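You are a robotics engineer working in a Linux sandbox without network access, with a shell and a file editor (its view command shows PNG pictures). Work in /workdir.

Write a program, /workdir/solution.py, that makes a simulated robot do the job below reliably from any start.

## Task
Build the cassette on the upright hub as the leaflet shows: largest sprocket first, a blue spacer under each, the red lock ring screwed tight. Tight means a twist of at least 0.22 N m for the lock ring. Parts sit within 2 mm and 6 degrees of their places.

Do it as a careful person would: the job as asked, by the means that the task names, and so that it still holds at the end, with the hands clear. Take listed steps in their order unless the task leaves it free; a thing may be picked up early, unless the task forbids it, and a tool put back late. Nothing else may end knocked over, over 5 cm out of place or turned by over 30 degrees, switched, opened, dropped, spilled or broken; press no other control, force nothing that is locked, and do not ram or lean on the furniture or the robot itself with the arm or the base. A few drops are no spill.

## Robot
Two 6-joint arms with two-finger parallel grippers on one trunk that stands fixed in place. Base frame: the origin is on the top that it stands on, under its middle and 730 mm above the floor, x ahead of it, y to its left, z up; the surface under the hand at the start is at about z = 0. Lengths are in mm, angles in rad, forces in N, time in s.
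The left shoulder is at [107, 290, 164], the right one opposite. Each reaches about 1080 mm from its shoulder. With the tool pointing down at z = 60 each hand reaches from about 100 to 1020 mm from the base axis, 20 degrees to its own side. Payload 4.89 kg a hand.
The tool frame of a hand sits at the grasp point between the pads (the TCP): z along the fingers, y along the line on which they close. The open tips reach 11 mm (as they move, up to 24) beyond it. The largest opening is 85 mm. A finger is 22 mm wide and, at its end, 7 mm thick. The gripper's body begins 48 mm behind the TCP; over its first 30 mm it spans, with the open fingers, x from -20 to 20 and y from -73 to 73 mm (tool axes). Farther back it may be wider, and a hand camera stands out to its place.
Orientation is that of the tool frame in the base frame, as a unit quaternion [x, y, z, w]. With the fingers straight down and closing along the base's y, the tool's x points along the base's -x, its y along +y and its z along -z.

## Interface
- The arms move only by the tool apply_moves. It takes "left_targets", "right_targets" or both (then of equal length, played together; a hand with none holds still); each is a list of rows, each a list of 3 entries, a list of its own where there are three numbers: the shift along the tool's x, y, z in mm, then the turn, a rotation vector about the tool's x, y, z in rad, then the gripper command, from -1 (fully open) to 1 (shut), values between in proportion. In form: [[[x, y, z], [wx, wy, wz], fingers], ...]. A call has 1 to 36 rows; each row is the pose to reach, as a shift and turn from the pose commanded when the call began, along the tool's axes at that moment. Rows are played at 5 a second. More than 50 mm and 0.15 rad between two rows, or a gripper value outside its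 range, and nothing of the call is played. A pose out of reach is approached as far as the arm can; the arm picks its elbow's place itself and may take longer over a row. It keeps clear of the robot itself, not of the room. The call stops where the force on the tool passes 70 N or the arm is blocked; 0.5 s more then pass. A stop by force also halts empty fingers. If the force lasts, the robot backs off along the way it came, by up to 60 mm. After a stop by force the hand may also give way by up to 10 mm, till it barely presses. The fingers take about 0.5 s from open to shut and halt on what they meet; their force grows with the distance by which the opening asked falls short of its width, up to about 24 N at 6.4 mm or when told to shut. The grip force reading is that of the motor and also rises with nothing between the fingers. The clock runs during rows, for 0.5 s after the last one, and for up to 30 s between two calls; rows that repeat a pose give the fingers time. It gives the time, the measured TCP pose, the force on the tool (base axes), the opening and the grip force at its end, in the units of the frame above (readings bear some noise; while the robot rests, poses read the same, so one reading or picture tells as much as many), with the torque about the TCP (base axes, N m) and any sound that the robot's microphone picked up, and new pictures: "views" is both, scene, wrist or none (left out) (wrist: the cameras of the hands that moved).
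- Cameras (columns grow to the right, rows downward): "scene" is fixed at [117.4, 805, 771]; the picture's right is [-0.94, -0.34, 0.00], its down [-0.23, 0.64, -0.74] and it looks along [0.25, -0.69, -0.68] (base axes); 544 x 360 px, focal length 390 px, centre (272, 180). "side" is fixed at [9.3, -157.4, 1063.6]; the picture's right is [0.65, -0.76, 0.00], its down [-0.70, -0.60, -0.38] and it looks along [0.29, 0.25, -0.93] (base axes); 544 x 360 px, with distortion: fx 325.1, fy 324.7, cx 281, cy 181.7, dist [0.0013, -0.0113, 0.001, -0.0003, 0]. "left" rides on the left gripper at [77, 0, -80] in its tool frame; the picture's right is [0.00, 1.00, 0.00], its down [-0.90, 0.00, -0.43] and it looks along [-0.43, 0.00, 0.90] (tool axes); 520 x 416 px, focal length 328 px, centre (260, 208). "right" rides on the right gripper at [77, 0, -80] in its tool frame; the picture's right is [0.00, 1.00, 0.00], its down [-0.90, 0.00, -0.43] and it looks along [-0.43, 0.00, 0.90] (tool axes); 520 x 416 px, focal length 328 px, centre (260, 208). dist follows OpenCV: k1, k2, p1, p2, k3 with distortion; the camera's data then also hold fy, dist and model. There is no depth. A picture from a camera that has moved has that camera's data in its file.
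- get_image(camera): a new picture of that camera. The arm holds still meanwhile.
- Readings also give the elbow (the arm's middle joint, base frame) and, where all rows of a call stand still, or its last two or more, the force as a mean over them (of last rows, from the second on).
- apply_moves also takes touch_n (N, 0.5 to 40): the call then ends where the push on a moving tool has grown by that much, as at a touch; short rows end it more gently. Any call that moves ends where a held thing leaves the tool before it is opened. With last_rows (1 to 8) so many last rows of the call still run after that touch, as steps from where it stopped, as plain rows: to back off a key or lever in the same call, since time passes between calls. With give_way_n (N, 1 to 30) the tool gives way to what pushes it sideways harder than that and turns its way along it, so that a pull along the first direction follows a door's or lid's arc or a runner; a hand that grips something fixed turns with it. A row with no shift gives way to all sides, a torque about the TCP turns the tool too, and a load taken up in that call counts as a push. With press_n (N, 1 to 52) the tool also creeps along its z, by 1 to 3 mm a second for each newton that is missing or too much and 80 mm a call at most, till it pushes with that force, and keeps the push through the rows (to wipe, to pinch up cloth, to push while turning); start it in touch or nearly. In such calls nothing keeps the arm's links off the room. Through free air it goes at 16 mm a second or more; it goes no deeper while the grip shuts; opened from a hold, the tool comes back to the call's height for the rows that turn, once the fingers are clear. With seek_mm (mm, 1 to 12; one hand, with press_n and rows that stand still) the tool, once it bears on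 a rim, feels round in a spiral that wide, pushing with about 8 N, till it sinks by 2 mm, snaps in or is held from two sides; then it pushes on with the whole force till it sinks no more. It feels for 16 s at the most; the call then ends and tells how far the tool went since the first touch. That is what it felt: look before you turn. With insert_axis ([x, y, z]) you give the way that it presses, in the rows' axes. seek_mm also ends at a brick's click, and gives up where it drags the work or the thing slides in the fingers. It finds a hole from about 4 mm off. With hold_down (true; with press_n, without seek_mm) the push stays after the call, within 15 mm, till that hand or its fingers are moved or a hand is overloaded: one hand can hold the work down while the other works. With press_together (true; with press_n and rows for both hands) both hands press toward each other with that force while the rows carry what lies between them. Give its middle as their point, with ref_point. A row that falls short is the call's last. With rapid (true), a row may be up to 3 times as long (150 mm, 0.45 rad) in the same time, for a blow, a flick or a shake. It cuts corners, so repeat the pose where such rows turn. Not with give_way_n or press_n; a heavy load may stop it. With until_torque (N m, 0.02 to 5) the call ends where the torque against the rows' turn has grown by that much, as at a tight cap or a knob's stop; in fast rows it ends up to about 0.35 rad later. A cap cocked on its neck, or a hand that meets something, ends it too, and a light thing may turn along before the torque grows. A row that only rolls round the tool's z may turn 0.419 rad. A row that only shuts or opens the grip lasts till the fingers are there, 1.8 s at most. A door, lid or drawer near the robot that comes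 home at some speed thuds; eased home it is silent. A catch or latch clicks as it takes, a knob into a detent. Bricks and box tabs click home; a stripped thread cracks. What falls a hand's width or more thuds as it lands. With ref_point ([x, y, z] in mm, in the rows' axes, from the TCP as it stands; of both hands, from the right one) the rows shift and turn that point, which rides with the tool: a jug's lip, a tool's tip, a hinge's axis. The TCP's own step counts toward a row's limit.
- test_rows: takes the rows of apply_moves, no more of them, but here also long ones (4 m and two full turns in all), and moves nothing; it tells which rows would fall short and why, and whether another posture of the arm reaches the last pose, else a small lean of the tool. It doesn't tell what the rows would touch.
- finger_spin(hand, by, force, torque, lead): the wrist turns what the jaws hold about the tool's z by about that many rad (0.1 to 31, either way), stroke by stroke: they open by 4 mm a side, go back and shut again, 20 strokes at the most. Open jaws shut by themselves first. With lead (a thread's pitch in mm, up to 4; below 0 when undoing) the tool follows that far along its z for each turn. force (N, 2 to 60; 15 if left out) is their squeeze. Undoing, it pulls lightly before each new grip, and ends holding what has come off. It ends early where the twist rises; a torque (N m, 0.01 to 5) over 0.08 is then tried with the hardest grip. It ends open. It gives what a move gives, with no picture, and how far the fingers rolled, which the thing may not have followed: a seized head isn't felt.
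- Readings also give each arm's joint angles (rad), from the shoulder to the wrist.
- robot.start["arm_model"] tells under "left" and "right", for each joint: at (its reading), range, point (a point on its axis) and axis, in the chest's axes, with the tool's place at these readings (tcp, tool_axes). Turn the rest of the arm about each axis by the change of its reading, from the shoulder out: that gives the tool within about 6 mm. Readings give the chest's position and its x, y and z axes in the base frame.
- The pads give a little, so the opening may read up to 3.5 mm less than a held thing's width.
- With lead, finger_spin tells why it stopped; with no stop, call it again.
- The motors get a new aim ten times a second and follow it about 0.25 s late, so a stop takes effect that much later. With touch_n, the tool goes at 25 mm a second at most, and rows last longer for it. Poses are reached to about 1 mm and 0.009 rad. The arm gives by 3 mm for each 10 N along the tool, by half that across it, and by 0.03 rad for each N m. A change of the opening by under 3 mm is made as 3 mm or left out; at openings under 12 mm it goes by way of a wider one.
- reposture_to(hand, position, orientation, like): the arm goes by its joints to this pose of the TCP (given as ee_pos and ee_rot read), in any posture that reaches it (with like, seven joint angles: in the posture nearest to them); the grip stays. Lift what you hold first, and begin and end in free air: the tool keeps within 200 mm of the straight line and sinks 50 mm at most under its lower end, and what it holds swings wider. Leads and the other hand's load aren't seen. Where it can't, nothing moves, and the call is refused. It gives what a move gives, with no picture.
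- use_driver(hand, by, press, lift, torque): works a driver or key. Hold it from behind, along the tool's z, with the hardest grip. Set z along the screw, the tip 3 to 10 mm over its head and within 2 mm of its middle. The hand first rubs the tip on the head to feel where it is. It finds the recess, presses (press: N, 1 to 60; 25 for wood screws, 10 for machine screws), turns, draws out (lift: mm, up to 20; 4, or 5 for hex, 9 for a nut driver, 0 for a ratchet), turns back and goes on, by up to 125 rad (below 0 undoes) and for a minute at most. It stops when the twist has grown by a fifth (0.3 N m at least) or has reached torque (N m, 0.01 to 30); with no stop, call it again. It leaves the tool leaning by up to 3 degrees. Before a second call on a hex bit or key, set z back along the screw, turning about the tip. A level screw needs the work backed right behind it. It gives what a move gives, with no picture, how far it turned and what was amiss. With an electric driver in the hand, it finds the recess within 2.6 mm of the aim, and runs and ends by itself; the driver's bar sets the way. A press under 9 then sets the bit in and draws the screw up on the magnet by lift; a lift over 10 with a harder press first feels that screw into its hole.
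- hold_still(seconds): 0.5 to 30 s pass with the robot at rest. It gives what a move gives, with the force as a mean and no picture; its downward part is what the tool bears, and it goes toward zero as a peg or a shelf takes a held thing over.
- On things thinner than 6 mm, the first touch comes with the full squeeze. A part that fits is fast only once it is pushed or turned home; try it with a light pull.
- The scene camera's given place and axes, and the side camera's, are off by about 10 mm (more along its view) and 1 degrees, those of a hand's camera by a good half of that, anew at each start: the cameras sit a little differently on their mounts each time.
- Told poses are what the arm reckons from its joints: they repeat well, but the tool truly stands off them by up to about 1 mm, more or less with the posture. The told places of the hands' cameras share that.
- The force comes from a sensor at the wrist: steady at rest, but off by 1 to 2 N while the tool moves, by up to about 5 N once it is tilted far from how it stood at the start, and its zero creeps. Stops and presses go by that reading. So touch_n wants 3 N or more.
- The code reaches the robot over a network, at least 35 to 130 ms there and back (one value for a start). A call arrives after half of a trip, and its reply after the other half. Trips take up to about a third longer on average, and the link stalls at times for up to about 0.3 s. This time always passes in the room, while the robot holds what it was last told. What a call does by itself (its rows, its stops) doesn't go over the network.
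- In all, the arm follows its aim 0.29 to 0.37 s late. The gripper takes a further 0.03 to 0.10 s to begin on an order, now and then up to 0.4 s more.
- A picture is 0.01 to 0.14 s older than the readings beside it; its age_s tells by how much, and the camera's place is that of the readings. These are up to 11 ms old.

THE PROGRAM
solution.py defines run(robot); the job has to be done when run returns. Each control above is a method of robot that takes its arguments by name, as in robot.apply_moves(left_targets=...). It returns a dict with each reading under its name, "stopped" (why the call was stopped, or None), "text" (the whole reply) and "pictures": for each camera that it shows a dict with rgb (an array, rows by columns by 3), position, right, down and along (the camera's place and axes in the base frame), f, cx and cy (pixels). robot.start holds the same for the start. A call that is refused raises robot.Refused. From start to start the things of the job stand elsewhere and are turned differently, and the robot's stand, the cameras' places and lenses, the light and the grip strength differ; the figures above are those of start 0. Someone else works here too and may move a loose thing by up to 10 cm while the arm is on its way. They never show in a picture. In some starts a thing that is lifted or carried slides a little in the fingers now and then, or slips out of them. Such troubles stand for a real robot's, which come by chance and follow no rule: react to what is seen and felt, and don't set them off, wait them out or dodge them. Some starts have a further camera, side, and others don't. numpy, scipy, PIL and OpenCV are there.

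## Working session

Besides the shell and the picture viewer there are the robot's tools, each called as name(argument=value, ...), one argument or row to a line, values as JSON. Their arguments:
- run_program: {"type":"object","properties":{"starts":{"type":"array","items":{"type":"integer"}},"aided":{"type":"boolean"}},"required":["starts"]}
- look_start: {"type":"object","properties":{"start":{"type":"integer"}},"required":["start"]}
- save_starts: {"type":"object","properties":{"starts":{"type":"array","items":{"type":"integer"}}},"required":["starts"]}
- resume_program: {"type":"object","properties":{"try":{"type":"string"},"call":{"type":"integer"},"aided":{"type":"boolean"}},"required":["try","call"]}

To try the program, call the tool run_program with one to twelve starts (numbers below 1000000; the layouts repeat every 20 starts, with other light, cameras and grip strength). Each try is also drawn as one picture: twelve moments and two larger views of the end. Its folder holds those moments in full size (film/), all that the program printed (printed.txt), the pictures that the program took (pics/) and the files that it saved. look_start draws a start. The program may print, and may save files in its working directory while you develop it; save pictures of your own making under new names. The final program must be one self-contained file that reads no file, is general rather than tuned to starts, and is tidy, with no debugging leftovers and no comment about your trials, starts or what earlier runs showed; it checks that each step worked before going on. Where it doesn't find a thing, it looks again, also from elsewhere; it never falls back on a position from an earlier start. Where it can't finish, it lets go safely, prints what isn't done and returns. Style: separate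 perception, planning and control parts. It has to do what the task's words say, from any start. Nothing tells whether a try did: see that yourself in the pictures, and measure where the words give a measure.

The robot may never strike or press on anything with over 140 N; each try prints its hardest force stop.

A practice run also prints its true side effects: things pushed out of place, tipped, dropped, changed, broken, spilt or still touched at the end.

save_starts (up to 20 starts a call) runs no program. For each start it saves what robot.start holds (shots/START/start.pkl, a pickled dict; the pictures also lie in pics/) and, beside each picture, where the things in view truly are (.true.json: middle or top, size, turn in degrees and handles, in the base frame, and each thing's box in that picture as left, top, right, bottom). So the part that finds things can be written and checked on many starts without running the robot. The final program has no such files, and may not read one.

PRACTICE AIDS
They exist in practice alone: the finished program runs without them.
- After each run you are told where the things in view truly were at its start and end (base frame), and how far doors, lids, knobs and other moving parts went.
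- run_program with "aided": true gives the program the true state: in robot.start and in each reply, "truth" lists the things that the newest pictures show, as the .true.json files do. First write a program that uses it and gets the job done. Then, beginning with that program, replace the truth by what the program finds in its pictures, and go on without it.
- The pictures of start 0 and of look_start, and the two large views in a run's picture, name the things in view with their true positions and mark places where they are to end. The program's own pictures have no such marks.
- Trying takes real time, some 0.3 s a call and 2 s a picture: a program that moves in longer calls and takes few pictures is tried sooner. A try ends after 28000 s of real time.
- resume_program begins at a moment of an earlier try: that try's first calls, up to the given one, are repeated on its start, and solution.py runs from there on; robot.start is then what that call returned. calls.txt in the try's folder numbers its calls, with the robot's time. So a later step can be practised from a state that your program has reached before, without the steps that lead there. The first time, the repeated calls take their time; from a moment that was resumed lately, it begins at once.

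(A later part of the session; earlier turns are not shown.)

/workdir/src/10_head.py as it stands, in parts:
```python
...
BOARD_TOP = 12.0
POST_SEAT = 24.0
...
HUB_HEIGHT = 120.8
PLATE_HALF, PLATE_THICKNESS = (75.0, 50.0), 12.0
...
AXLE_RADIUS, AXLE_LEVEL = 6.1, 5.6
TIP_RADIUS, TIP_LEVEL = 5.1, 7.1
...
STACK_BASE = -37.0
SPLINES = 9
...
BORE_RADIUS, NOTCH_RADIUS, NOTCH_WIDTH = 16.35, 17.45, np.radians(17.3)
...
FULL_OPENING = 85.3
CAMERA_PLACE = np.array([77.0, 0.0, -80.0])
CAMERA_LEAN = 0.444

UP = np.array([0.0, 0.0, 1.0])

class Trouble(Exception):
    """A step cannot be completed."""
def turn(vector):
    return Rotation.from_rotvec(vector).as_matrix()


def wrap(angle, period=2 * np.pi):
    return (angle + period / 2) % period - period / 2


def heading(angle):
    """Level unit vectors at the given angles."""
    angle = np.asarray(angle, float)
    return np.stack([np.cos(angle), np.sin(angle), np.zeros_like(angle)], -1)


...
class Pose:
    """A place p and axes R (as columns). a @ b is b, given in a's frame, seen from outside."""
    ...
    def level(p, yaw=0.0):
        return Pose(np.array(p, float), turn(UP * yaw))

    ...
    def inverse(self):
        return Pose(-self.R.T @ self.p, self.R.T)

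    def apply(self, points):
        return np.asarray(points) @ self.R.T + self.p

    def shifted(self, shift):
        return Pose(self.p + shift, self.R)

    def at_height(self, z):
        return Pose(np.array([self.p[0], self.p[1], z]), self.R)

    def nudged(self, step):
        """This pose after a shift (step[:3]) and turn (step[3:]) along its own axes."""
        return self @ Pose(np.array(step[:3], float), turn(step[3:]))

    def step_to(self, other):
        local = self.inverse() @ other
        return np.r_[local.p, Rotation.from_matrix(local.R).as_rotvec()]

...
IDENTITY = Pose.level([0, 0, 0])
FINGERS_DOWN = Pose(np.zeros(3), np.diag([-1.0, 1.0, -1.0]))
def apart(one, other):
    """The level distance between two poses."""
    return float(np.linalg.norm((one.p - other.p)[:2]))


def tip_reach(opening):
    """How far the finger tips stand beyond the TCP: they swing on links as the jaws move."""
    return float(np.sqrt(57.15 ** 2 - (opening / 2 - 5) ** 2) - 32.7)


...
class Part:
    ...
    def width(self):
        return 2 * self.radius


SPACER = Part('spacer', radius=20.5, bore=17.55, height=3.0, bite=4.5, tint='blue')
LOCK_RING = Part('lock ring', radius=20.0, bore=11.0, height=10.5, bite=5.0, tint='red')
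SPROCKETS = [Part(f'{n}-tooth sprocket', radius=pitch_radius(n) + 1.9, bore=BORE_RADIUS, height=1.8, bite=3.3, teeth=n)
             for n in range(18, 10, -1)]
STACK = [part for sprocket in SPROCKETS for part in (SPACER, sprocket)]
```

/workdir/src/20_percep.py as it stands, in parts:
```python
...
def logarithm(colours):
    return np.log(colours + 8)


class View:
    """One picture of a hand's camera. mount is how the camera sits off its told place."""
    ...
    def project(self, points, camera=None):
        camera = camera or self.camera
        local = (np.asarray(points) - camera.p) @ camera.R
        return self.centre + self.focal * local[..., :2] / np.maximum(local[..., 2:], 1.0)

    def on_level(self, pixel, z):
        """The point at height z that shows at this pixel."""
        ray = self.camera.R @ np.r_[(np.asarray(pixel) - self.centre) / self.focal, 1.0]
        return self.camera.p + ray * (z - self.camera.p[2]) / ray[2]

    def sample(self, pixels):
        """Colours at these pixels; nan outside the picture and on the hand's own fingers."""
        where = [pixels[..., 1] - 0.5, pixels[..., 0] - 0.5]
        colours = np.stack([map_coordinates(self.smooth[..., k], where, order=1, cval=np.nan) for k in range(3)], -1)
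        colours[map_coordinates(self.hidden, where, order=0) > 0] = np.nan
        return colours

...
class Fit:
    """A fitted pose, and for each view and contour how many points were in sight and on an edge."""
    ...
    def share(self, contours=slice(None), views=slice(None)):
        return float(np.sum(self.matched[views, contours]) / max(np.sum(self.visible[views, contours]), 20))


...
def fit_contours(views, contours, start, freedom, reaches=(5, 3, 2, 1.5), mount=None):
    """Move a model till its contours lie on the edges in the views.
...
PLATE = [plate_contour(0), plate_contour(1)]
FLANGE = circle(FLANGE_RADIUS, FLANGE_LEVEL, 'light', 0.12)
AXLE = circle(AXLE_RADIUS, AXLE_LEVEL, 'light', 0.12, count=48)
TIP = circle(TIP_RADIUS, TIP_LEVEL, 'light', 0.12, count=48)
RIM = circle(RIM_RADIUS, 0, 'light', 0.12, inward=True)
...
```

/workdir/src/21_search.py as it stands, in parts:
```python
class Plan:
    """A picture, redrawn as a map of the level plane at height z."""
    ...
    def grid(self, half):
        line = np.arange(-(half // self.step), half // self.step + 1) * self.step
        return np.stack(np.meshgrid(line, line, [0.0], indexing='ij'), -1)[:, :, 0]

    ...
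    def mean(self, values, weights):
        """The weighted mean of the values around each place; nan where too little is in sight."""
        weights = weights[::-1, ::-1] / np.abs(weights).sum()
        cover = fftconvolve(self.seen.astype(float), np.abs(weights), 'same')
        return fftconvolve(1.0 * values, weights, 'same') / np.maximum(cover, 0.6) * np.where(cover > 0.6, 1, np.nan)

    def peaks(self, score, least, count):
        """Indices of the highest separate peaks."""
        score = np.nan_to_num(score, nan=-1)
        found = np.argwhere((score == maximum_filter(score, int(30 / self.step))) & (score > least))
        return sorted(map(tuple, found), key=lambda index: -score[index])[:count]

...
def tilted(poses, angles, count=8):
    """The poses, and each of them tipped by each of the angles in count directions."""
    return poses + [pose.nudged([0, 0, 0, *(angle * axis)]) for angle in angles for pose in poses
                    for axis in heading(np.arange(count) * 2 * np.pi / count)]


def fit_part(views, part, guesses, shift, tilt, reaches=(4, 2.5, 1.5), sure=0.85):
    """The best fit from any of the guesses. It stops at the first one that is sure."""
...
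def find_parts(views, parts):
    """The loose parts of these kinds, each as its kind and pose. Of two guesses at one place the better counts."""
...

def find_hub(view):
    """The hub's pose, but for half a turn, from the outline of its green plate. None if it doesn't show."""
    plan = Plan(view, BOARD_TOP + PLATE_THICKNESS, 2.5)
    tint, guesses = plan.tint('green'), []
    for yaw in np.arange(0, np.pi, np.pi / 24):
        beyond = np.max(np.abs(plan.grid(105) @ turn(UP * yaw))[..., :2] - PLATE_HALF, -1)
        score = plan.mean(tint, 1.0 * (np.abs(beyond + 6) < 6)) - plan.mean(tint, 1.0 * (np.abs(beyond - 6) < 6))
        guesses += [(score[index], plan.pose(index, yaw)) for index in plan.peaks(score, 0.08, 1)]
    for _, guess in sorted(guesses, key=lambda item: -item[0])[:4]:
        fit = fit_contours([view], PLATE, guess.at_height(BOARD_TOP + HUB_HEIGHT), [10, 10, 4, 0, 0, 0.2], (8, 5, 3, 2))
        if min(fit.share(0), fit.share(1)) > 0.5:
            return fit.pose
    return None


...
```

```bash
cd /workdir && python - <<'E'
s=open('src/21_search.py').read()
a=s.index('def find_hub')
s=s[:a]+'''def ripple(view, pose, radius, z=0.0):
    """For each colour, the mean and the ninefold ripple (as a complex number) round a circle about the pose."""
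    angles = np.arange(180) * 2 * np.pi / 180
    logs = logarithm(view.sample(view.project(pose.apply(heading(angles) * radius + UP * z))))
    seen = ~np.isnan(logs[:, 0])
    waves = np.outer(angles[seen], [0, 1, 2, 3, SPLINES])
    terms = np.linalg.lstsq(np.c_[np.cos(waves), np.sin(waves)], logs[seen], rcond=None)[0]
    return terms[0], terms[4] + 1j * terms[9]


def keyed(view, part, pose):
    """A sprocket's pose, turned by whole teeth till its x axis runs through a notch of the bore."""
    mixed, wave = ripple(view, pose, (BORE_RADIUS + NOTCH_RADIUS) / 2)
    metal, _ = ripple(view, pose, NOTCH_RADIUS + 0.7)
    phase = np.angle(wave @ (mixed - metal))
    gaps = np.arange(part.teeth) * 2 * np.pi / part.teeth
    return pose @ Pose.level([0, 0, 0], gaps[np.argmin(np.abs(wrap(SPLINES * gaps - phase)))])


def see_lying(views, part, pose):
    """The exact pose of a part that lies about at the given one. None if it isn't there."""
    view = views[-1]
    guesses = [pose] + [Pose(view.on_level(view.project(pose.p), pose.p[2] + rise), pose.R) for rise in (-7, 7)]
    fit = fit_part(views, part, guesses + tilted([pose], (0.25,))[1:], (5, 5, 3), 0.1, (8, 5, 2.5, 1.5))
    if fit.share(views=-1) < 0.6:
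        return None
    if fit.pose.tilt < 0.07:
        fit = fit_part(views, part, [Pose.level(fit.pose.p, fit.pose.yaw)], (2, 2, 2), 0, (2.5, 1.5))
    return keyed(view, part, fit.pose) if part.teeth else fit.pose


def see_held(view, part, held):
    """The part's pose in the tool frame, where it was last at held. None if it doesn't show."""
    slid = [held.shifted([x, 0, z]) for z in (0, 3, -3) for x in (0, 3, -3, 6, -6)]
    turned = [held.nudged([0, 0, 0, 0, 0, yaw]) for yaw in (0.1, -0.1) if part.teeth]
    tipped = [Pose(pose.p, turn([0, angle, 0]) @ pose.R) for angle in (0.15, -0.15, 0.35, -0.35) for pose in slid[:3]]
    fit = fit_part([view], part, [view.tool @ pose for pose in slid + turned + tipped], (3, 3, 1.5), 0.15, sure=0.75)
    return view.tool.inverse() @ fit.pose if fit.share() > 0.5 else None


def see_on_hub(view, part, hub, seat):
    """The best fit of the part on the hub, from its seat up. Its pose is given in the hub's frame."""
    levels = [hub.shifted(UP * z) for z in np.arange(seat + part.height, TIP_LEVEL + part.height + 1, 2.5)]
    fit = fit_part([view], part, tilted(levels, (0.12,), 4), (0.7, 0.7, 3), 0.1, sure=0.75)
    return Fit(hub.inverse() @ fit.pose, fit.visible, fit.matched)


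def find_hub(view):
    """The hub's pose, but for half a turn, from the outline of its green plate. None if it doesn't show."""
    plan = Plan(view, BOARD_TOP + PLATE_THICKNESS, 2.5)
    tint, guesses = plan.tint('green'), []
    for yaw in np.arange(0, np.pi, np.pi / 24):
        beyond = np.max(np.abs(plan.grid(105) @ turn(UP * yaw))[..., :2] - PLATE_HALF, -1)
        score = plan.mean(tint, 1.0 * (np.abs(beyond + 6) < 6)) - plan.mean(tint, 1.0 * (np.abs(beyond - 6) < 6))
        guesses += [(score[index], plan.pose(index, yaw)) for index in plan.peaks(score, 0.08, 1)]
    for _, guess in sorted(guesses, key=lambda item: -item[0])[:4]:
        fit = fit_contours([view], PLATE, guess.at_height(BOARD_TOP + HUB_HEIGHT), [10, 10, 4, 0, 0, 0.2], (8, 5, 3, 2))
        if min(fit.share(0), fit.share(1)) > 0.5:
            return fit.pose
    return None


def see_hub(views, hub):
    """The exact pose of the hub, which stood at the given one. None if it doesn't stand there."""
    contours, freedom = [*PLATE, AXLE, TIP, RIM], [5, 5, 0.3, 0.01, 0.01, 0.1]
    starts = [hub, fit_contours(views, PLATE, hub, [8, 8, 0, 0, 0, 0.1], (12, 8, 5)).pose]
    fit = max((fit_contours(views, contours, start, freedom) for start in starts), key=Fit.share)
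    trace('hub', ps(fit.pose), fit.visible.sum(0), fit.matched.sum(0))  # DEV
    if fit.share(slice(0, 2)) < 0.3 or np.sum(fit.matched[:, 2:4]) < 30:
        return None
    return Pose.level(fit.pose.p, fit.pose.yaw)


def fit_mount(views, hub):
    """The hub's pose and the camera's mount, from views of the bare hub, the first one from straight above."""
    def mount():
        return views[0].told.inverse() @ views[0].camera

    freedom = [10, 10, 2, 0, 0, 0.2]
    fit = fit_contours(views, PLATE, hub, freedom, (20, 12, 8, 5, 3), mount())
    fit = fit_contours(views, [*PLATE, FLANGE, AXLE, TIP, RIM], fit.pose, freedom, (4, 3, 2, 1.5, 1.5), mount())
    trace('mount', ps(fit.pose), round(fit.share(), 2), np.round(IDENTITY.step_to(mount()), 3))  # DEV
    if fit.share() < 0.4:
        return None
    gap_ahead = ripple(views[0], fit.pose, 16.8, -3)[1].mean().real > 0
    return Pose.level(fit.pose.p, fit.pose.yaw + np.pi * gap_ahead), mount()
'''
open('src/21_search.py','w').write(s)
E
cat > src/30_plan.py <<'E'


# ======================================================================================
# Planning
# ======================================================================================

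SIDES = {'left': 1, 'right': -1}
CROSSING = 62.0  # The TCP's height above the hub's rim while a hand moves across.
SPLINE_TOP = -2.5


def line(start, *stations, stride, swing=0.13):
    """Poses along straight lines through the stations, at most stride and swing apart."""
    poses = []
    for station in stations:
        step = start.step_to(station)
        count = int(np.ceil(max(np.linalg.norm(step[:3]) / stride, np.linalg.norm(step[3:]) / swing, 1)))
        poses += [start.nudged(step * (k + 1) / count) for k in range(count)]
        start = station
    return poses


def hand_at(place, yaw=0.0, lean=0.0):
    """The tool with its fingers down, leant about its closing axis and turned by yaw."""
    return Pose.level(place, yaw) @ Pose(np.zeros(3), turn([0, lean, 0])) @ FINGERS_DOWN


def hand_yaw(tool):
    return (tool @ FINGERS_DOWN).yaw


def eye_at(place):
    """The tool pose that has the hand's camera at this place, looking straight down."""
    tool = hand_at(place, lean=CAMERA_LEAN)
    return tool.shifted(-tool.R @ CAMERA_PLACE)


def hub_lookouts():
    """Tool poses from which to look for the hub, over the middle of the work place first."""
    return [eye_at([x, y, 400]) for x, y in ((370, 50), (370, -120), (370, 220), (450, 50), (290, 50))]


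def mount_lookouts(hub):
    """Tool poses that show the hub from sides different enough to tell how the camera is mounted."""
    top = hub.p + UP * AXLE_LEVEL
    return [eye_at(top + UP * 150), hand_at(top + UP * 45, 1.2), hand_at(top + UP * 45, -1.2),
            hand_at(top + UP * 30), hand_at(top + [-30, 0, 90], lean=-0.25)]


def part_lookouts(hub, side, wide):
    """Tool poses from which to look for parts on one side of the hub; wide, all round the board as well."""
    places = [(20, 130), (50, 270), (20, 400)]
    if wide:
        places = [(110, 0), (-50, 30), (-50, 200), (110, 190), (120, 400), (-30, 380), (30, 540)]
    return [eye_at([hub.p[0] + x, hub.p[1] + SIDES[side] * y, 380]) for x, y in places]


def parking(hub, side):
    return eye_at([hub.p[0] + 20, hub.p[1] + SIDES[side] * 245, 380])


def obstacles(hub, posts, loose):
    """What stands on the board, as upright cylinders: rows of x, y, radius and top."""
    ribs = heading(hub.yaw + np.pi / 4 + np.arange(4) * np.pi / 2) * 20
    plate = hub.apply(list(product(np.linspace(-62, 62, 7), np.linspace(-37, 37, 5), [0])))
    return np.array([(*hub.p[:2], SPROCKETS[0].radius + 2, hub.p[2] + TIP_LEVEL)]
                    + [(*place[:2], 15, BOARD_TOP + PLATE_THICKNESS) for place in plate]
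                    + [(*post.p[:2], 18, POST_SEAT + 3) for post in posts]
                    + [(*(post.p + rib)[:2], 3, POST_SEAT) for post in posts for rib in ribs]
                    + [(*pose.p[:2], part.radius, pose.p[2]) for part, pose in loose])


def clearance(tool, width, cylinders):
    """The least room between the cylinders or the board and a hand that closes on a thing of this width."""
    tip = tip_reach(width)
    fingers = [(x, side * (width / 2 + out), z) for x in (-11, -5, 0, 5, 11) for side in (-1, 1)
               for out, z in ((0, tip), (5, tip), (11, tip), (17, tip - 20))]
    body = list(product((-20, 20), np.linspace(-73, 73, 7), (-45, -80)))
    body += product((45, 75, 102), (-45, -20, 0, 20, 45), (-58, -100))
    points = tool.apply(fingers + body)
    aside = np.linalg.norm(points[:, None, :2] - cylinders[:, :2], axis=2) - cylinders[:, 2]
    return min(np.maximum(aside, points[:, 2:] - cylinders[:, 3]).min(), points[len(fingers):, 2].min() - BOARD_TOP - 10)


def grip(part, angle, seat):
    """The tool's pose in the part's frame. The top spacer has no room under it for the finger tips."""
    bite = part.height if part is SPACER and seat > SPLINE_TOP - 4 else part.bite
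    return hand_at(UP * (tip_reach(part.width) - bite), angle)


def placing(part, held, hub):
    """The hub's frame, turned by as many splines as leave the part looking the same and the wrist least turned."""
    yaw = hand_yaw(hub @ held.inverse())
    return hub @ Pose.level([0, 0, 0], wrap(yaw, 2 * np.pi / np.gcd(part.teeth, SPLINES)) - yaw)


def grip_angles(part, pose, hub, seat, cylinders):
    """The hand's turns about the part, best first: clear of everything, jaws level, wrist little turned.

    A sprocket is taken with a gap between its teeth under at least one pad, so that it can't swing.
    """
    def cost(angle):
        tool = pose @ grip(part, angle, seat)
        yaws = hand_yaw(tool), hand_yaw(placing(part, grip(part, angle, seat).inverse(), hub) @ grip(part, angle, seat))
        return np.linalg.norm(yaws) + 8 * abs(tool.R[2, 1]) + 0.5 * max(2 - clearance(tool, part.width, cylinders), 0)

    count = np.lcm(part.teeth, 2) if part.teeth else 24
    first = np.pi / 2 if part.teeth else hub.yaw - pose.yaw
    return sorted(first + np.arange(count) * 2 * np.pi / count, key=cost)


def circling(frame, heights, radius, tilts=0.0):
    """Poses of a part that sinks through the heights while it circles and twists, and ends in the middle.

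    One side of a tilted part gets past an edge first, and the circling then draws the rest after it.
    """
    poses = []
    for k, (z, tilt) in enumerate(zip(heights, np.broadcast_to(tilts, len(heights)))):
        fade = min((len(heights) - 1 - k) / 4, 1)
        twist = turn(UP * 0.03 * np.sign(fade) * (-1) ** (k // 2))
        poses.append(Pose(frame.p + heading(k * np.pi / 3) * radius * fade + UP * z, turn([0, tilt, 0]) @ twist @ frame.R))
    return poses
E
cat > src/40_arm.py <<'E'


# ======================================================================================
# Control
# ======================================================================================

class Arm:
    """One arm. It keeps track of the commanded pose (aim), since rows are given relative to that."""

    def __init__(self, robot, side):
        self.robot, self.side = robot, side
        self.reading = robot.start
        self.mount, self.offsets = IDENTITY, []
        self.aim = self.pose
        self.fingers = 1 - 2 * min(self.opening / FULL_OPENING, 1.0)

    def _read(self, name):
        return self.reading[f'{self.side}_{name}']

    @property
    def pose(self):
        return Pose(np.array(self._read('ee_pos'), float), Rotation.from_quat(self._read('ee_rot')).as_matrix())

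    @property
    def opening(self):
        return float(self._read('grip_width'))

    @property
    def force(self):
        return np.array(self._read('force'), float)

    @property
    def twist(self):
        return float(self._read('wrist_torque')[2])

    def holds(self, part):
        return self.fingers == 1 and -6 < self.opening - part.width < 2.5

    def look(self):
        picture = self.robot.get_image(camera=self.side)['pictures'][self.side]
        self.offsets.append(View(picture, self.opening).tool.p - self.pose.p)
        view = View(picture, self.opening, self.mount, np.mean(self.offsets[-20:], 0))
        keep(view)  # DEV
        return view

    def _rows(self, poses):
        steps = [self.aim.step_to(pose) for pose in poses]
        return {f'{self.side}_targets': [[step[:3].tolist(), step[3:].tolist(), self.fingers] for step in steps]}

    def can_reach(self, *stations):
        return 'fall short' not in self.robot.test_rows(**self._rows(stations))['text']

    def follow(self, poses, **options):
        """Play the poses as rows. Returns whether the last one was reached."""
        poses = line(self.aim, *poses, stride=45)
        for first in range(0, len(poses), 36):
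            batch = poses[first:first + 36]
            self.reading = self.robot.apply_moves(**self._rows(batch), views='none', **options)
            self.aim = batch[-1]
            miss = self.aim.step_to(self.pose)
            if self.reading['stopped'] or np.linalg.norm(miss[:3]) > 10 or np.linalg.norm(miss[3:]) > 0.05:
                trace('stop', self.side, ps(self.pose @ FINGERS_DOWN), self.force, self.reading['stopped'])  # DEV
                self.aim = self.pose
                return False
        return True

    def try_move(self, *stations, stride=35.0, **options):
        return self.follow(line(self.aim, *stations, stride=stride), **options)

    def move(self, *stations, **options):
        if not self.try_move(*stations, **options):
            raise Trouble(f"the {self.side} hand did not get through ({self.reading['stopped'] or 'out of reach'})")

    def ask_opening(self, opening):
        """The fingers go to this opening during the next move."""
        self.fingers = float(np.clip(1 - 2 * opening / FULL_OPENING, -1, 1))

    def set_opening(self, opening):
        self.ask_opening(opening)
        self.follow([self.aim] * 2)

    def spin(self, **options):
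        """Turn what lies between the jaws, stroke by stroke. Returns the reply's text."""
        self.reading = self.robot.finger_spin(hand=self.side, **options)
        self.aim = self.pose
        self.ask_opening(self.opening)
        return self.reading['text']
E
cat > src/50_job.py <<'E'


class Job:
    """The steps of the job. Each one checks its result, and raises Trouble if that is wrong."""

    def __init__(self, robot):
        self.robot = robot
        self.arms = {side: Arm(robot, side) for side in SIDES}
        self.hub = None
        self.posts, self.loose = [], []
        self.seat = STACK_BASE
        self.done = 0
        self.arm, self.held, self.source = None, None, None

    # ----- getting to know the work place

    def prepare(self):
        for arm in self.arms.values():
            arm.ask_opening(FULL_OPENING)
            arm.move(arm.aim.at_height(max(arm.aim.p[2], 330)), eye_at([370, SIDES[arm.side] * 330, 380]))
        self.locate_hub(self.arms['right'])
        for side in ('right', 'left'):
            self.calibrate(self.arms[side])
        self.survey('left')
        self.survey('right')
        self.posts = [pose for part, pose in self.loose if part is not LOCK_RING and abs(pose.p[2] - POST_SEAT) < 8]

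    def locate_hub(self, arm):
        """Find the hub from high up. Its plate looks the same after half a turn, so the nearer turn is taken."""
        lookouts = ([eye_at([*self.hub.p[:2], 400])] if self.hub else []) + hub_lookouts()
        for lookout in lookouts:
            hub = find_hub(arm.look()) if arm.try_move(lookout) else None
            if hub and self.hub:
                hub = Pose.level(hub.at_height(self.hub.p[2]).p, self.hub.yaw + wrap(hub.yaw - self.hub.yaw, np.pi))
            if hub:
                self.hub = hub
                return
        raise Trouble('the hub is not to be seen')

    def calibrate(self, arm):
        """Learn how the arm's camera is mounted, and with it the hub's exact pose."""
        for _ in range(3):
            views = [arm.look() for lookout in mount_lookouts(self.hub) if arm.try_move(lookout, touch_n=8)]
            result = fit_mount(views, self.hub) if len(views) > 3 else None
            self.rise(arm)
            if result:
                self.hub, arm.mount = result
                arm.move(parking(self.hub, arm.side))
                return
            self.locate_hub(arm)
        raise Trouble(f'the pictures of the {self.side} camera do not fit the hub')

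    def survey(self, side, wide=False):
        """Look over one side of the hub for the parts that are still to go on, and note where they lie."""
        arm, views = self.arms[side], []
        for lookout in part_lookouts(self.hub, side, wide):
            if arm.can_reach(lookout) and arm.try_move(lookout):
                views.append(arm.look())
        arm.move(parking(self.hub, side))
        found = find_parts(views, list(dict.fromkeys([*STACK[self.done:], LOCK_RING])))
        self.loose = found + [(part, pose) for part, pose in self.loose
                              if self.side_of(pose) != side and all(apart(pose, other) > 15 for _, other in found)]
        trace('survey', side, [(part.name[:2], np.round(pose.p).tolist()) for part, pose in found])  # DEV

    def side_of(self, pose):
        return 'left' if pose.p[1] > self.hub.p[1] else 'right'

    def look_for(self, part):
        """Take a part of this kind off the list of loose ones, after looking for it if need be."""
        sides = ['right', 'left'] if part.teeth else ['left', 'right']
        for search in [None, *product(sides, [False]), *product(sides, [True])]:
            if search:
                self.survey(*search)
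            places = [k for k, (kind, _) in enumerate(self.loose) if kind is part]
            if places:
                return self.loose.pop(min(places, key=lambda k: apart(self.loose[k][1], self.hub)))[1]
        raise Trouble(f'no {part.name} is to be seen')

    # ----- moving about

    def overhead(self, tool):
        """The upright hand above the tool's place, high enough to pass over the hub."""
        return hand_at([*tool.p[:2], self.hub.p[2] + CROSSING], hand_yaw(tool))

    def rise(self, arm):
        """Draw the hand back along its fingers, then up to where it can cross."""
        if arm.aim.p[2] < self.hub.p[2] + CROSSING - 5:
            back = arm.aim.nudged([0, 0, -15, 0, 0, 0])
            arm.move(back, stride=5)
            arm.move(back.at_height(self.hub.p[2] + CROSSING), stride=30)

    def park(self, arm):
        self.rise(arm)
        arm.move(parking(self.hub, arm.side))

    # ----- picking up

    def choose_grip(self, part, pose, arms):
        """The first of the arms, and its best turn about the part, that reaches both the part and the hub."""
        angles = grip_angles(part, pose, self.hub, self.seat, obstacles(self.hub, self.posts, self.loose))
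        for arm, angle in product(arms, angles[:8]):
            hold = grip(part, angle, self.seat)
            tool, placed = pose @ hold, placing(part, hold.inverse(), self.hub).shifted(UP * self.seat) @ hold
            if arm.can_reach(self.overhead(tool), tool.at_height(self.hub.p[2] + CROSSING), tool,
                             self.overhead(tool), self.overhead(placed), placed):
                return arm, pose @ hold
        raise Trouble(f'the {part.name} lies out of reach')

    def pick(self, part):
        pose = self.look_for(part)
        arms = sorted(self.arms.values(), key=lambda arm: arm.side != self.side_of(pose))
        self.arm, tool = self.choose_grip(part, pose, arms)
        arm = self.arm
        arm.ask_opening(FULL_OPENING)
        arm.move(self.overhead(tool if not part.teeth else hand_at(pose.p)))
        views = [arm.look()]
        pose = self.must_see(views, part, pose)
        for _ in range(3):
            _, tool = self.choose_grip(part, pose, [arm])
            if len(views) > 1 and np.linalg.norm(arm.aim.step_to(tool)[3:]) < 0.15:
                break
            self.rise(arm)
            above = tool.nudged([0, 0, -24, 0, 0, 0])
            arm.ask_opening(part.width + 14)
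            arm.move(above.at_height(self.hub.p[2] + CROSSING))
            arm.move(above, touch_n=6)
            views = [views[0], arm.look()]
            pose = self.must_see(views, part, pose)
        trace('pick', part.name, ps(pose), 'hand', round(np.degrees(hand_yaw(tool))))  # DEV
        arm.ask_opening(part.width + 8)
        arm.try_move(tool.nudged([0, 0, -12, 0, 0, 0]), tool, stride=4, touch_n=5)
        arm.set_opening(0)
        trace('grip', arm.opening, arm.force, np.round(tool.step_to(arm.pose)[:3], 1))  # DEV
        if not arm.holds(part):
            raise Trouble(f'the fingers missed the {part.name}')
        self.held, self.source = arm.pose.inverse() @ pose, tool
        self.rise(arm)

    def must_see(self, views, part, pose):
        pose = see_lying(views, part, pose)
        if pose is None:
            raise Trouble(f'the {part.name} is not where it was')
        return pose

    # ----- putting on

    def check_held(self, view, part):
        held = see_held(view, part, self.held) if self.arm.holds(part) else None
        if held is None:
            raise Trouble(f'the {part.name} is not in the fingers as it was')
        self.held = held
        trace('held', ps(FINGERS_DOWN @ held))  # DEV

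    def carrying(self, part, bottom):
        """The tool pose that has the held part over the hub, its underside at this height above the rim."""
        return placing(part, self.held, self.hub).shifted(UP * (bottom + part.height)) @ self.held.inverse()

    def underside(self, part):
        return (self.arm.pose @ self.held).p[2] - part.height - self.hub.p[2]

    def line_up(self, part):
        """Bring the part just over the axle, and measure both it and the hub there."""
        arm, views = self.arm, []
        for tool in (self.overhead(self.carrying(part, 0)).nudged([-55, 0, 0, 0, 0, 0]), None):
            arm.move(tool or self.carrying(part, TIP_LEVEL + 7), **({} if tool else {'touch_n': 6}))
            views.append(arm.look())
            self.check_held(views[-1], part)
            hub = see_hub(views, self.hub)
            if hub is None:
                raise Trouble('the hub is not where it was')
            self.hub = hub

    def thread_on(self, part, radius):
        """Work the part past the hub's rim and the ends of its splines, and down to its seat."""
        arm, frame, hold = self.arm, placing(part, self.held, self.hub).shifted(UP * part.height), self.held.inverse()
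        tips = tip_reach(part.width) - self.held.p[2] - part.height
        end = self.seat + max(tips - (SPACER.height if part.teeth else 0) + 0.3, 0)
        past = max(SPLINE_TOP - 4, end)
        heights = np.arange(past, 2.6, 0.26)[::-1]
        arm.move(frame.shifted(UP * 4) @ hold, stride=4, touch_n=5)
        arm.follow([pose @ hold for pose in circling(frame, heights, radius, 0.07 * np.clip((heights - past) / 2, 0, 1))])
        trace('entry', round(self.underside(part), 1), 'of', round(past, 1), arm.force, arm.twist)  # DEV
        if past > end and arm.force[2] < 5 and not arm.reading['stopped']:
            frame = frame.shifted(arm.force * [1, 1, 0] / SIDE_STIFFNESS)
            heights = np.linspace(past, end, int(past - end) + 5)
            arm.follow([pose @ hold for pose in circling(frame, heights, 0.5)], touch_n=12)
        trace('down', round(self.underside(part), 1), 'of', round(end, 1), arm.force, arm.twist)  # DEV
        if self.underside(part) > end + 1.5 or arm.force[2] > 6 or not arm.holds(part):
            raise Trouble(f'the {part.name} did not go down')

    def let_go(self, part):
        self.arm.set_opening(part.width + 10)
        self.held = None

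    def is_seated(self, part):
        """Look whether the part lies on its seat. If it hangs higher on the hub, it is noted as loose."""
        arm = self.arm
        arm.move(hand_at(arm.aim.at_height(self.hub.p[2] + 45).p, hand_yaw(arm.aim)), stride=15)
        view = arm.look()
        self.hub = see_hub([view], self.hub) or self.hub
        fit = see_on_hub(view, part, self.hub, self.seat)
        trace('seated', ps(fit.pose), 'want', round(self.seat + part.height, 1), fit.visible, fit.matched)  # DEV
        return True

    def put_on(self, part):
        for attempt in range(6):
            try:
                if self.held is None:
                    self.pick(part)
                self.line_up(part)
                self.thread_on(part, 0.8 + 0.3 * attempt)
                self.let_go(part)
                if self.is_seated(part):
                    self.park(self.arm)
                    return
            except Trouble as trouble:
                print(f'Trying again: {trouble}.')
                self.rise(self.arm)
                if not self.arm.holds(part):
                    self.held = None
                    self.park(self.arm)
        raise Trouble(f'the {part.name} would not go on')

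    def build(self):
        self.prepare()
        for part in STACK:
            self.put_on(part)
            self.seat += part.height
            self.done += 1
        self.pick(LOCK_RING)
        self.line_up(LOCK_RING)


def run(robot):
    job = Job(robot)
    setup(job)  # DEV
    try:
        job.build()
    except Trouble as trouble:
        print(f'Not done: {trouble}.')
    finish(job)  # DEV
E
cat > src/90_dev.py <<'E'


# ---- dev
import pickle
np.set_printoptions(suppress=True,linewidth=200)
_S=dict(n=0,job=None)
def ps(P): return f'{np.round(P.p,1).tolist()} y{np.degrees(P.yaw):.1f} t{np.round(np.degrees(P.R[:2,2]),1).tolist()}'
def setup(job): _S['job']=job
def trace(*a):
    j=_S['job']; t=max(x.reading['clock'] for x in j.arms.values()) if j else 0
    open('trace.txt','a').write(' '.join([f'[{t:.0f} #{j.done if j else 0} v{_S["n"]}]']+[str(x) for x in a])+'\n')
def keep(view):
    _S['n']+=1; j=_S['job']
    extra=dict(done=j.done,seat=j.seat,hub=j.hub and j.hub.__dict__,held=j.held and j.held.__dict__) if j else None
    pickle.dump(dict(pic=dict(rgb=view.rgb,position=view.told.p,right=view.told.R[:,0],down=view.told.R[:,1],along=view.told.R[:,2],f=view.focal,cx=view.centre[0],cy=view.centre[1]),opening=view.opening,mount=(view.told.inverse()@view.camera).__dict__,extra=extra),open(f'v_{_S["n"]}.pkl','wb'))
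def finish(job):
    pickle.dump(dict(hub=job.hub.__dict__,held=job.held and job.held.__dict__,seat=job.seat,done=job.done,arms={s:dict(mount=a.mount.__dict__,aim=a.aim.__dict__,offsets=a.offsets,fingers=a.fingers) for s,a in job.arms.items()}),open('state.pkl','wb'))
E
python - <<'E'
s=open('/workdir/src/10_head.py').read()
s=s.replace("CAMERA_LEAN = 0.444\n","CAMERA_LEAN = 0.444\nSIDE_STIFFNESS = 6.7\n")
open('/workdir/src/10_head.py','w').write(s)
s=open('/workdir/src/50_job.py').read()
s=s.replace("if arm.try_move(lookout, touch_n=8)]","if arm.try_move(lookout)]").replace("{self.side} camera","{arm.side} camera")
open('/workdir/src/50_job.py','w').write(s)
E
cat > build.sh <<'E'
#!/bin/bash
cd /workdir
if [ "$1" = final ]; then cat src/10_head.py src/20_percep.py src/21_search.py src/30_plan.py src/40_arm.py src/50_job.py | grep -v '# DEV' > solution.py
else cat src/10_head.py src/20_percep.py src/21_search.py src/30_plan.py src/40_arm.py src/50_job.py src/90_dev.py $1 > solution.py; fi
python -m py_compile solution.py
E
chmod +x build.sh; ./build.sh
```

```text
(no output)
```

run_program(
  starts=[0],
)

```text
start 0: the program ran to its end; ended at 667 s after 495 calls; force stops 0; side effects: none; picture: runs/013_start0/film.png
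truly, at the start (base frame, mm): cassette spacer middle [220.0, 235.0, 26.0], turned -90.0 degrees; eighteen tooth sprocket middle [417.0, -40.0, 25.0], turned -90.0 degrees; cassette spacer middle [220.0, 325.0, 26.0], turned -90.0 degrees; seventeen tooth sprocket middle [213.0, -145.0, 25.0], turned -73.0 degrees; cassette spacer middle [220.0, 415.0, 26.0], turned -90.0 degrees; sixteen tooth sprocket middle [417.0, -250.0, 25.0], turned -56.0 degrees; cassette spacer middle [315.0, 235.0, 26.0], turned -90.0 degrees; fifteen tooth sprocket middle [315.0, -145.0, 25.0], turned -39.0 degrees; cassette spacer middle [315.0, 325.0, 26.0], turned -90.0 degrees; fourteen tooth sprocket middle [417.0, -145.0, 25.0], turned -22.0 degrees; cassette spacer middle [315.0, 415.0, 26.0], turned -90.0 degrees; thirteen tooth sprocket middle [213.0, -40.0, 25.0], turned -5.0 degrees; cassette spacer middle [410.0, 235.0, 26.0], turned -90.0 degrees; twelve tooth sprocket middle [315.0, -250.0, 25.0], turned 12.0 degrees; cassette spacer middle [410.0, 325.0, 26.0], turned -90.0 degrees; eleven tooth sprocket middle [315.0, -40.0, 25.0], turned 29.0 degrees
truly, at the end (base frame, mm): cassette spacer middle [335.0, 95.0, 107.0], turned -100.0 degrees; eighteen tooth sprocket middle [335.0, 95.0, 100.0], turned -90.0 degrees; cassette spacer middle [220.0, 325.0, 26.0], turned -90.0 degrees; seventeen tooth sprocket middle [335.0, 95.0, 105.0], turned -90.0 degrees; cassette spacer middle [220.0, 415.0, 26.0], turned -90.0 degrees; sixteen tooth sprocket middle [335.0, 95.0, 109.0], turned -90.0 degrees; cassette spacer middle [335.0, 95.0, 97.0], turned -100.0 degrees; fifteen tooth sprocket middle [335.0, 95.0, 114.0], turned -90.0 degrees; cassette spacer middle [335.0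, 95.0, 112.0], turned -100.0 degrees; fourteen tooth sprocket middle [335.0, 95.0, 119.0], turned -90.0 degrees; cassette spacer middle [335.0, 95.0, 122.0], turned -100.0 degrees; thirteen tooth sprocket middle [335.0, 95.0, 124.0], turned -90.0 degrees; cassette spacer middle [335.0, 95.0, 102.0], turned -100.0 degrees; twelve tooth sprocket middle [315.0, -250.0, 25.0], turned 12.0 degrees; cassette spacer middle [335.0, 95.0, 117.0], turned -99.0 degrees; eleven tooth sprocket middle [315.0, -40.0, 25.0], turned 29.0 degrees
Trying again: the spacer lies out of reach.
Trying again: the spacer lies out of reach.
Trying again: the spacer lies out of reach.
Trying again: the spacer lies out of reach.
Trying again: the spacer lies out of reach.
Trying again: the spacer lies out of reach.
Trying again: the spacer lies out of reach.
Not done: the spacer would not go on.
```

```bash
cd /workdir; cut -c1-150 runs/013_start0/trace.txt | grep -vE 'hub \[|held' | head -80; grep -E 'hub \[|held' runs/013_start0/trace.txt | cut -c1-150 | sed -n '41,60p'
```

```text
[21 #0 v6] mount [335.1, 95.0, 133.7] y89.9 t[0.0, 0.0] 0.7 [-1.618 -2.876 -5.374  0.    -0.003  0.007]
[38 #0 v11] mount [334.7, 95.2, 133.8] y-89.9 t[0.0, 0.0] 0.68 [-0.293 -2.993 -2.286  0.     0.005 -0.005]
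[48 #0 v14] survey left [('lo', [465.0, 398.0, 21.0]), ('sp', [315.0, 415.0, 28.0]), ('sp', [315.0, 325.0, 28.0]), ('sp', [220.0, 235.0, 27.0]), ('sp'
[66 #0 v17] survey right [('14', [417.0, -145.0, 25.0]), ('12', [315.0, -250.0, 25.0]), ('16', [417.0, -251.0, 25.0]), ('18', [417.0, -40.0, 25.0]), (
[85 #0 v19] pick spacer [314.9, 235.1, 27.0] y0.2 t[0.0, 0.0] hand 0
[89 #0 v19] grip 40.8 [ 0.5 -0.2  0.5] [-0.4 -0.2 -0.3]
[106 #0 v21] entry -6.1 of -6.5 [-2.8 -0.5  0.4] 0.01
[114 #0 v21] down -35.0 of -34.7 [0.3 0.2 0. ] 0.0
[116 #0 v22] seated [-0.1, 0.2, -34.0] y-0.1 t[-2.1, -3.8] want -34.0 [[72 71]] [[35 33]]
[131 #1 v24] pick 18-tooth sprocket [417.4, -40.1, 25.3] y109.9 t[0.0, 0.0] hand 0
[134 #1 v24] grip 76.8 [ 0.1 -0.1 -0.3] [0.7 0.4 0.1]
[152 #1 v26] entry -6.1 of -6.5 [ 0.4 -0.3 -0.2] -0.01
[159 #1 v26] down -34.4 of -34.0 [-0.2  0.3 -0.3] -0.03
[162 #1 v27] seated [0.3, -0.1, -33.0] y0.4 t[-0.0, 0.3] want -32.2 [[104  28]] [[87 28]]
[175 #2 v29] pick spacer [410.0, 235.2, 26.9] y0.1 t[0.0, 0.0] hand 0
[180 #2 v29] grip 40.8 [0.3 0.3 0.3] [-0.4 -0.3 -0.2]
[197 #2 v31] entry -6.1 of -6.5 [-0.3  0.7  0.6] 0.0
[203 #2 v31] down -30.1 of -29.9 [0.  0.5 0.6] 0.0
[206 #2 v32] seated [-0.0, -0.3, -28.8] y-0.0 t[0.2, 0.8] want -29.2 [[72 70]] [[43 34]]
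[221 #3 v34] pick 17-tooth sprocket [213.2, -145.1, 25.4] y-73.1 t[0.0, 0.0] hand 6
[224 #3 v34] grip 72.8 [-1.   0.2 -0.4] [ 0.6  0.2 -0.4]
[243 #3 v36] entry -6.8 of -6.5 [ 0.4  0.  -0.9] 0.0
[249 #3 v36] down -29.0 of -29.2 [ 0.8  0.2 -0.6] -0.01
[252 #3 v37] seated [-0.0, -0.1, -28.3] y0.0 t[-0.1, -0.1] want -27.4 [[100  27]] [[81 25]]
[267 #4 v39] pick spacer [220.3, 235.0, 26.7] y0.0 t[0.0, 0.0] hand 0
[270 #4 v39] grip 40.8 [0.7 0.1 0.6] [-0.5  0.1 -0. ]
[288 #4 v41] entry -6.2 of -6.5 [-3.3  0.   1.2] 0.02
[294 #4 v41] down -24.2 of -24.8 [0.2 0.2 0.5] 0.0
[296 #4 v42] seated [-0.0, 0.0, -24.8] y0.0 t[-0.5, -0.2] want -24.4 [[72 70]] [[43 35]]
[311 #5 v44] pick 16-tooth sprocket [417.2, -250.2, 25.6] y-56.2 t[0.0, 0.0] hand 11
[315 #5 v44] grip 68.7 [ 0.1 -0.9  0.1] [ 0.5  0.2 -0.5]
[334 #5 v46] entry -6.8 of -6.5 [ 0.3 -0.3 -0.3] -0.01
[339 #5 v46] down -24.3 of -24.4 [ 0.6  0.4 -0.6] 0.0
[342 #5 v47] seated [0.0, -0.1, -23.5] y-0.1 t[-0.0, -0.3] want -22.6 [[91 28]] [[75 27]]
[355 #6 v49] pick spacer [315.2, 325.0, 26.5] y0.1 t[0.0, 0.0] hand 0
[359 #6 v49] grip 40.8 [1.3 0.2 0.6] [-0.3 -0.1 -0.5]
[378 #6 v51] entry -6.0 of -6.5 [-3.3 -0.2  0.1] 0.04
[382 #6 v51] down -19.1 of -19.8 [1.  0.2 0.1] 0.0
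[385 #6 v52] seated [-0.1, -0.2, -19.9] y-0.0 t[0.6, -0.5] want -19.6 [[72 70]] [[45 31]]
[399 #7 v54] pick 15-tooth sprocket [314.9, -145.2, 25.8] y-39.1 t[0.0, 0.0] hand 27
[403 #7 v54] grip 64.9 [ 1.   0.1 -0.3] [ 0.8  0.4 -0.1]
[421 #7 v56] entry -6.8 of -6.5 [ 1.3 -0.6  0.4] -0.01
[426 #7 v56] down -19.8 of -19.6 [-0.4 -0.4 -0.4] -0.01
[429 #7 v57] seated [-0.2, -0.1, -18.4] y-0.0 t[-0.1, -0.2] want -17.8 [[86 28]] [[75 28]]
[443 #8 v59] pick spacer [410.1, 325.2, 26.5] y-0.2 t[0.0, 0.0] hand 0
[447 #8 v59] grip 40.8 [0.7 0.3 0.6] [-0.5 -0.6 -0.4]
[465 #8 v61] entry -5.8 of -6.5 [-4.6  2.3  0.7] 0.04
[468 #8 v61] down -15.0 of -15.2 [1.1 0.2 0.6] 0.01
[471 #8 v62] seated [0.1, -0.0, -15.1] y0.0 t[-0.9, -0.6] want -14.8 [[72 70]] [[47 37]]
[486 #9 v64] pick 14-tooth sprocket [417.0, -145.0, 25.6] y-22.1 t[0.0, 0.0] hand 42
[490 #9 v64] grip 60.9 [-0.1  0.5  0.1] [-0.   1.1  0.3]
[509 #9 v66] entry -6.5 of -6.5 [ 2.3 -2.5  0.3] -0.02
[512 #9 v66] down -15.3 of -14.8 [ 0.8  0.3 -0.7] -0.01
[515 #9 v67] seated [-0.2, -0.2, -13.4] y-0.2 t[-0.2, -0.1] want -13.0 [[81 27]] [[74 27]]
[530 #10 v69] pick spacer [315.3, 415.0, 26.3] y-0.0 t[0.0, 0.0] hand 0
[534 #10 v69] grip 40.8 [0.9 0.  0.5] [-0.5 -0.4 -0.4]
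[553 #10 v71] entry -6.1 of -6.5 [-0.3 -0.4  0.7] 0.01
[555 #10 v71] down -10.2 of -10.4 [0.9 0.6 0.5] 0.0
[558 #10 v72] seated [-0.0, -0.2, -9.0] y-0.0 t[-1.2, -4.9] want -10.0 [[72 70]] [[43 42]]
[573 #11 v74] pick 13-tooth sprocket [213.3, -39.9, 25.2] y-5.2 t[0.0, 0.0] hand 43
[578 #11 v74] grip 56.8 [0.4 0.7 0.1] [-0.1  1.1 -0.3]
[597 #11 v76] entry -6.5 of -6.5 [ 2.7 -2.4 -0.1] 0.0
[599 #11 v76] down -10.3 of -10.0 [-0.4  0.7  0.3] -0.03
[602 #11 v77] seated [0.0, -0.3, -8.9] y-0.2 t[-0.0, 0.1] want -8.2 [[73 28]] [[66 27]]
[616 #12 v80] survey left [('lo', [464.0, 398.0, 22.0]), ('sp', [220.0, 325.0, 27.0]), ('sp', [220.0, 415.0, 27.0])]
[636 #12 v83] survey left [('lo', [464.0, 399.0, 22.0]), ('sp', [220.0, 325.0, 27.0]), ('sp', [220.0, 415.0, 28.0])]
[656 #12 v86] survey left [('lo', [464.0, 398.0, 22.0]), ('sp', [220.0, 325.0, 27.0]), ('sp', [220.0, 415.0, 27.0])]
[452 #8 v60] held [-0.3, 0.1, -18.4] y-0.3 t[-1.5, 0.3]
[452 #8 v60] hub [334.9, 94.8, 133.2] y-89.9 t[0.1, 0.0] [47 60 48 48 72] [47 40 38 28 44]
[456 #8 v61] held [-1.2, -0.0, -17.0] y-0.3 t[-0.0, 0.6]
[456 #8 v61] hub [335.0, 94.9, 133.7] y-89.9 t[0.1, 0.0] [ 95  96  96  96 144] [95 45 83 52 81]
[471 #8 v62] hub [334.9, 95.1, 133.7] y-89.9 t[0.0, 0.0] [48 36 48 48 72] [48  8 47 20 46]
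[496 #9 v65] held [0.2, -0.0, -14.9] y-64.5 t[0.0, 0.0]
[496 #9 v65] hub [335.5, 95.0, 133.4] y-90.2 t[0.1, 0.1] [43 62 48 48 72] [43 42 28 39 38]
[500 #9 v66] held [0.3, -0.0, -15.0] y-64.5 t[0.1, 0.1]
[500 #9 v66] hub [335.5, 95.1, 133.0] y-90.2 t[0.1, 0.0] [ 91  98  96  96 144] [87 48 77 65 67]
[515 #9 v67] hub [335.3, 94.8, 133.1] y-90.2 t[-0.0, 0.0] [48 36 48 48 72] [48  9 48 25 45]
[540 #10 v70] held [-0.7, -0.0, -17.8] y0.1 t[-1.1, -0.0]
[540 #10 v70] hub [334.8, 95.0, 133.2] y-89.9 t[0.1, 0.0] [47 62 48 48 72] [47 43 38 29 46]
[543 #10 v71] held [-1.3, 0.1, -17.0] y0.1 t[-0.3, 0.6]
[543 #10 v71] hub [334.9, 95.1, 133.9] y-89.9 t[0.1, 0.0] [ 95  98  96  96 144] [94 49 80 57 74]
[558 #10 v72] hub [335.1, 95.0, 133.8] y-89.9 t[-0.0, 0.0] [48 36 48 48 72] [48  8 48 19 45]
[584 #11 v75] held [-0.5, 0.1, -15.6] y-48.6 t[-0.0, -1.2]
[584 #11 v75] hub [335.4, 95.0, 133.4] y-90.2 t[0.0, 0.0] [39 62 48 48 72] [39 38 26 39 38]
[587 #11 v76] held [-0.2, 0.1, -15.9] y-48.6 t[0.1, -1.0]
[587 #11 v76] hub [335.4, 95.0, 133.4] y-90.1 t[0.0, 0.0] [ 87  98  96  96 144] [75 50 74 57 59]
[602 #11 v77] hub [335.2, 95.2, 133.4] y-90.2 t[0.0, 0.1] [48 36 48 48 72] [35 11 48 19 41]
```

View /workdir/runs/013_start0/film.png

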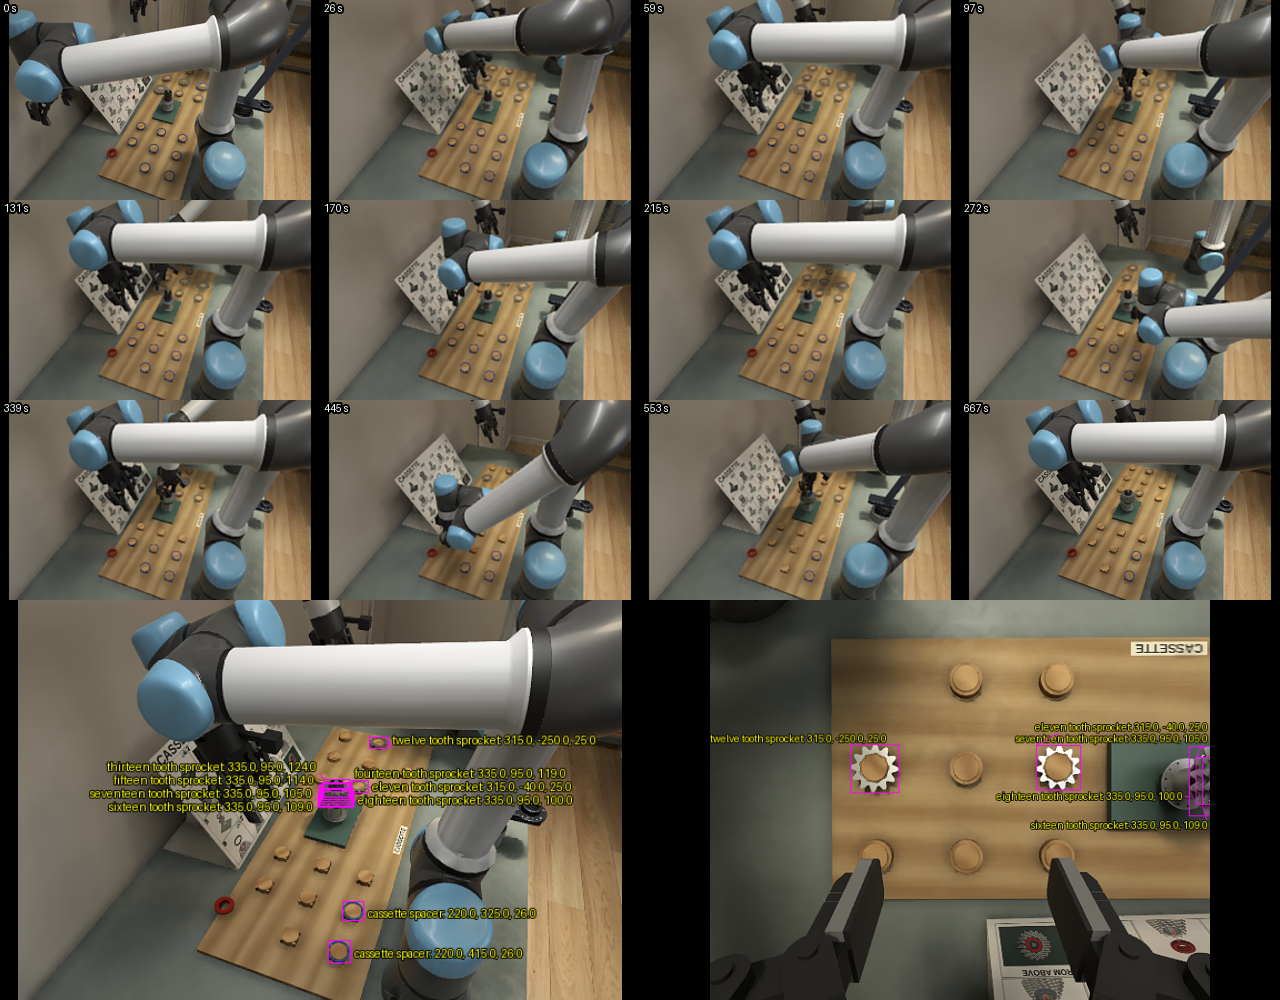

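```bash
cd /workdir && cat > src/dev8.py <<'E'
def run(robot):
    job=Job(robot); setup(job); job.hub=Pose.level([335,95,133.5],-np.pi/2)
    for arm in job.arms.values(): arm.move(arm.aim.at_height(max(arm.aim.p[2],330)),parking(job.hub,arm.side))
    why={}
    def code(arm,*st):
        t=robot.test_rows(**arm._rows(st))['text']
        if 'fall short' not in t: return '.'
        import re
        r=re.search(r'row (\d+): ([^;]*)',t); why.setdefault(r.group(2),t); return r.group(1)
    out=open('map.txt','w')
    for side,places in (('left',[(220,325),(220,415),(220,235),(270,415),(170,350),(270,365)]),('right',[(220,325),(220,415),(315,-250),(213,-145),(250,-260)])):
        arm=job.arms[side]
        for p in places:
            s=''
            for y in range(-180,181,15):
                y=np.radians(y); T=hand_at([*p,44],y)
                s+=code(arm,job.overhead(hand_at([*p,44],y/2)),job.overhead(T),T)+(' ' if abs(y)<1e-6 or abs(y+np.radians(15))<1e-6 else '')
            print(side,p,s,file=out)
    for k,v in why.items(): print(v[:420],file=out)
E
./build.sh src/dev8.py
```

```text
(no output)
```

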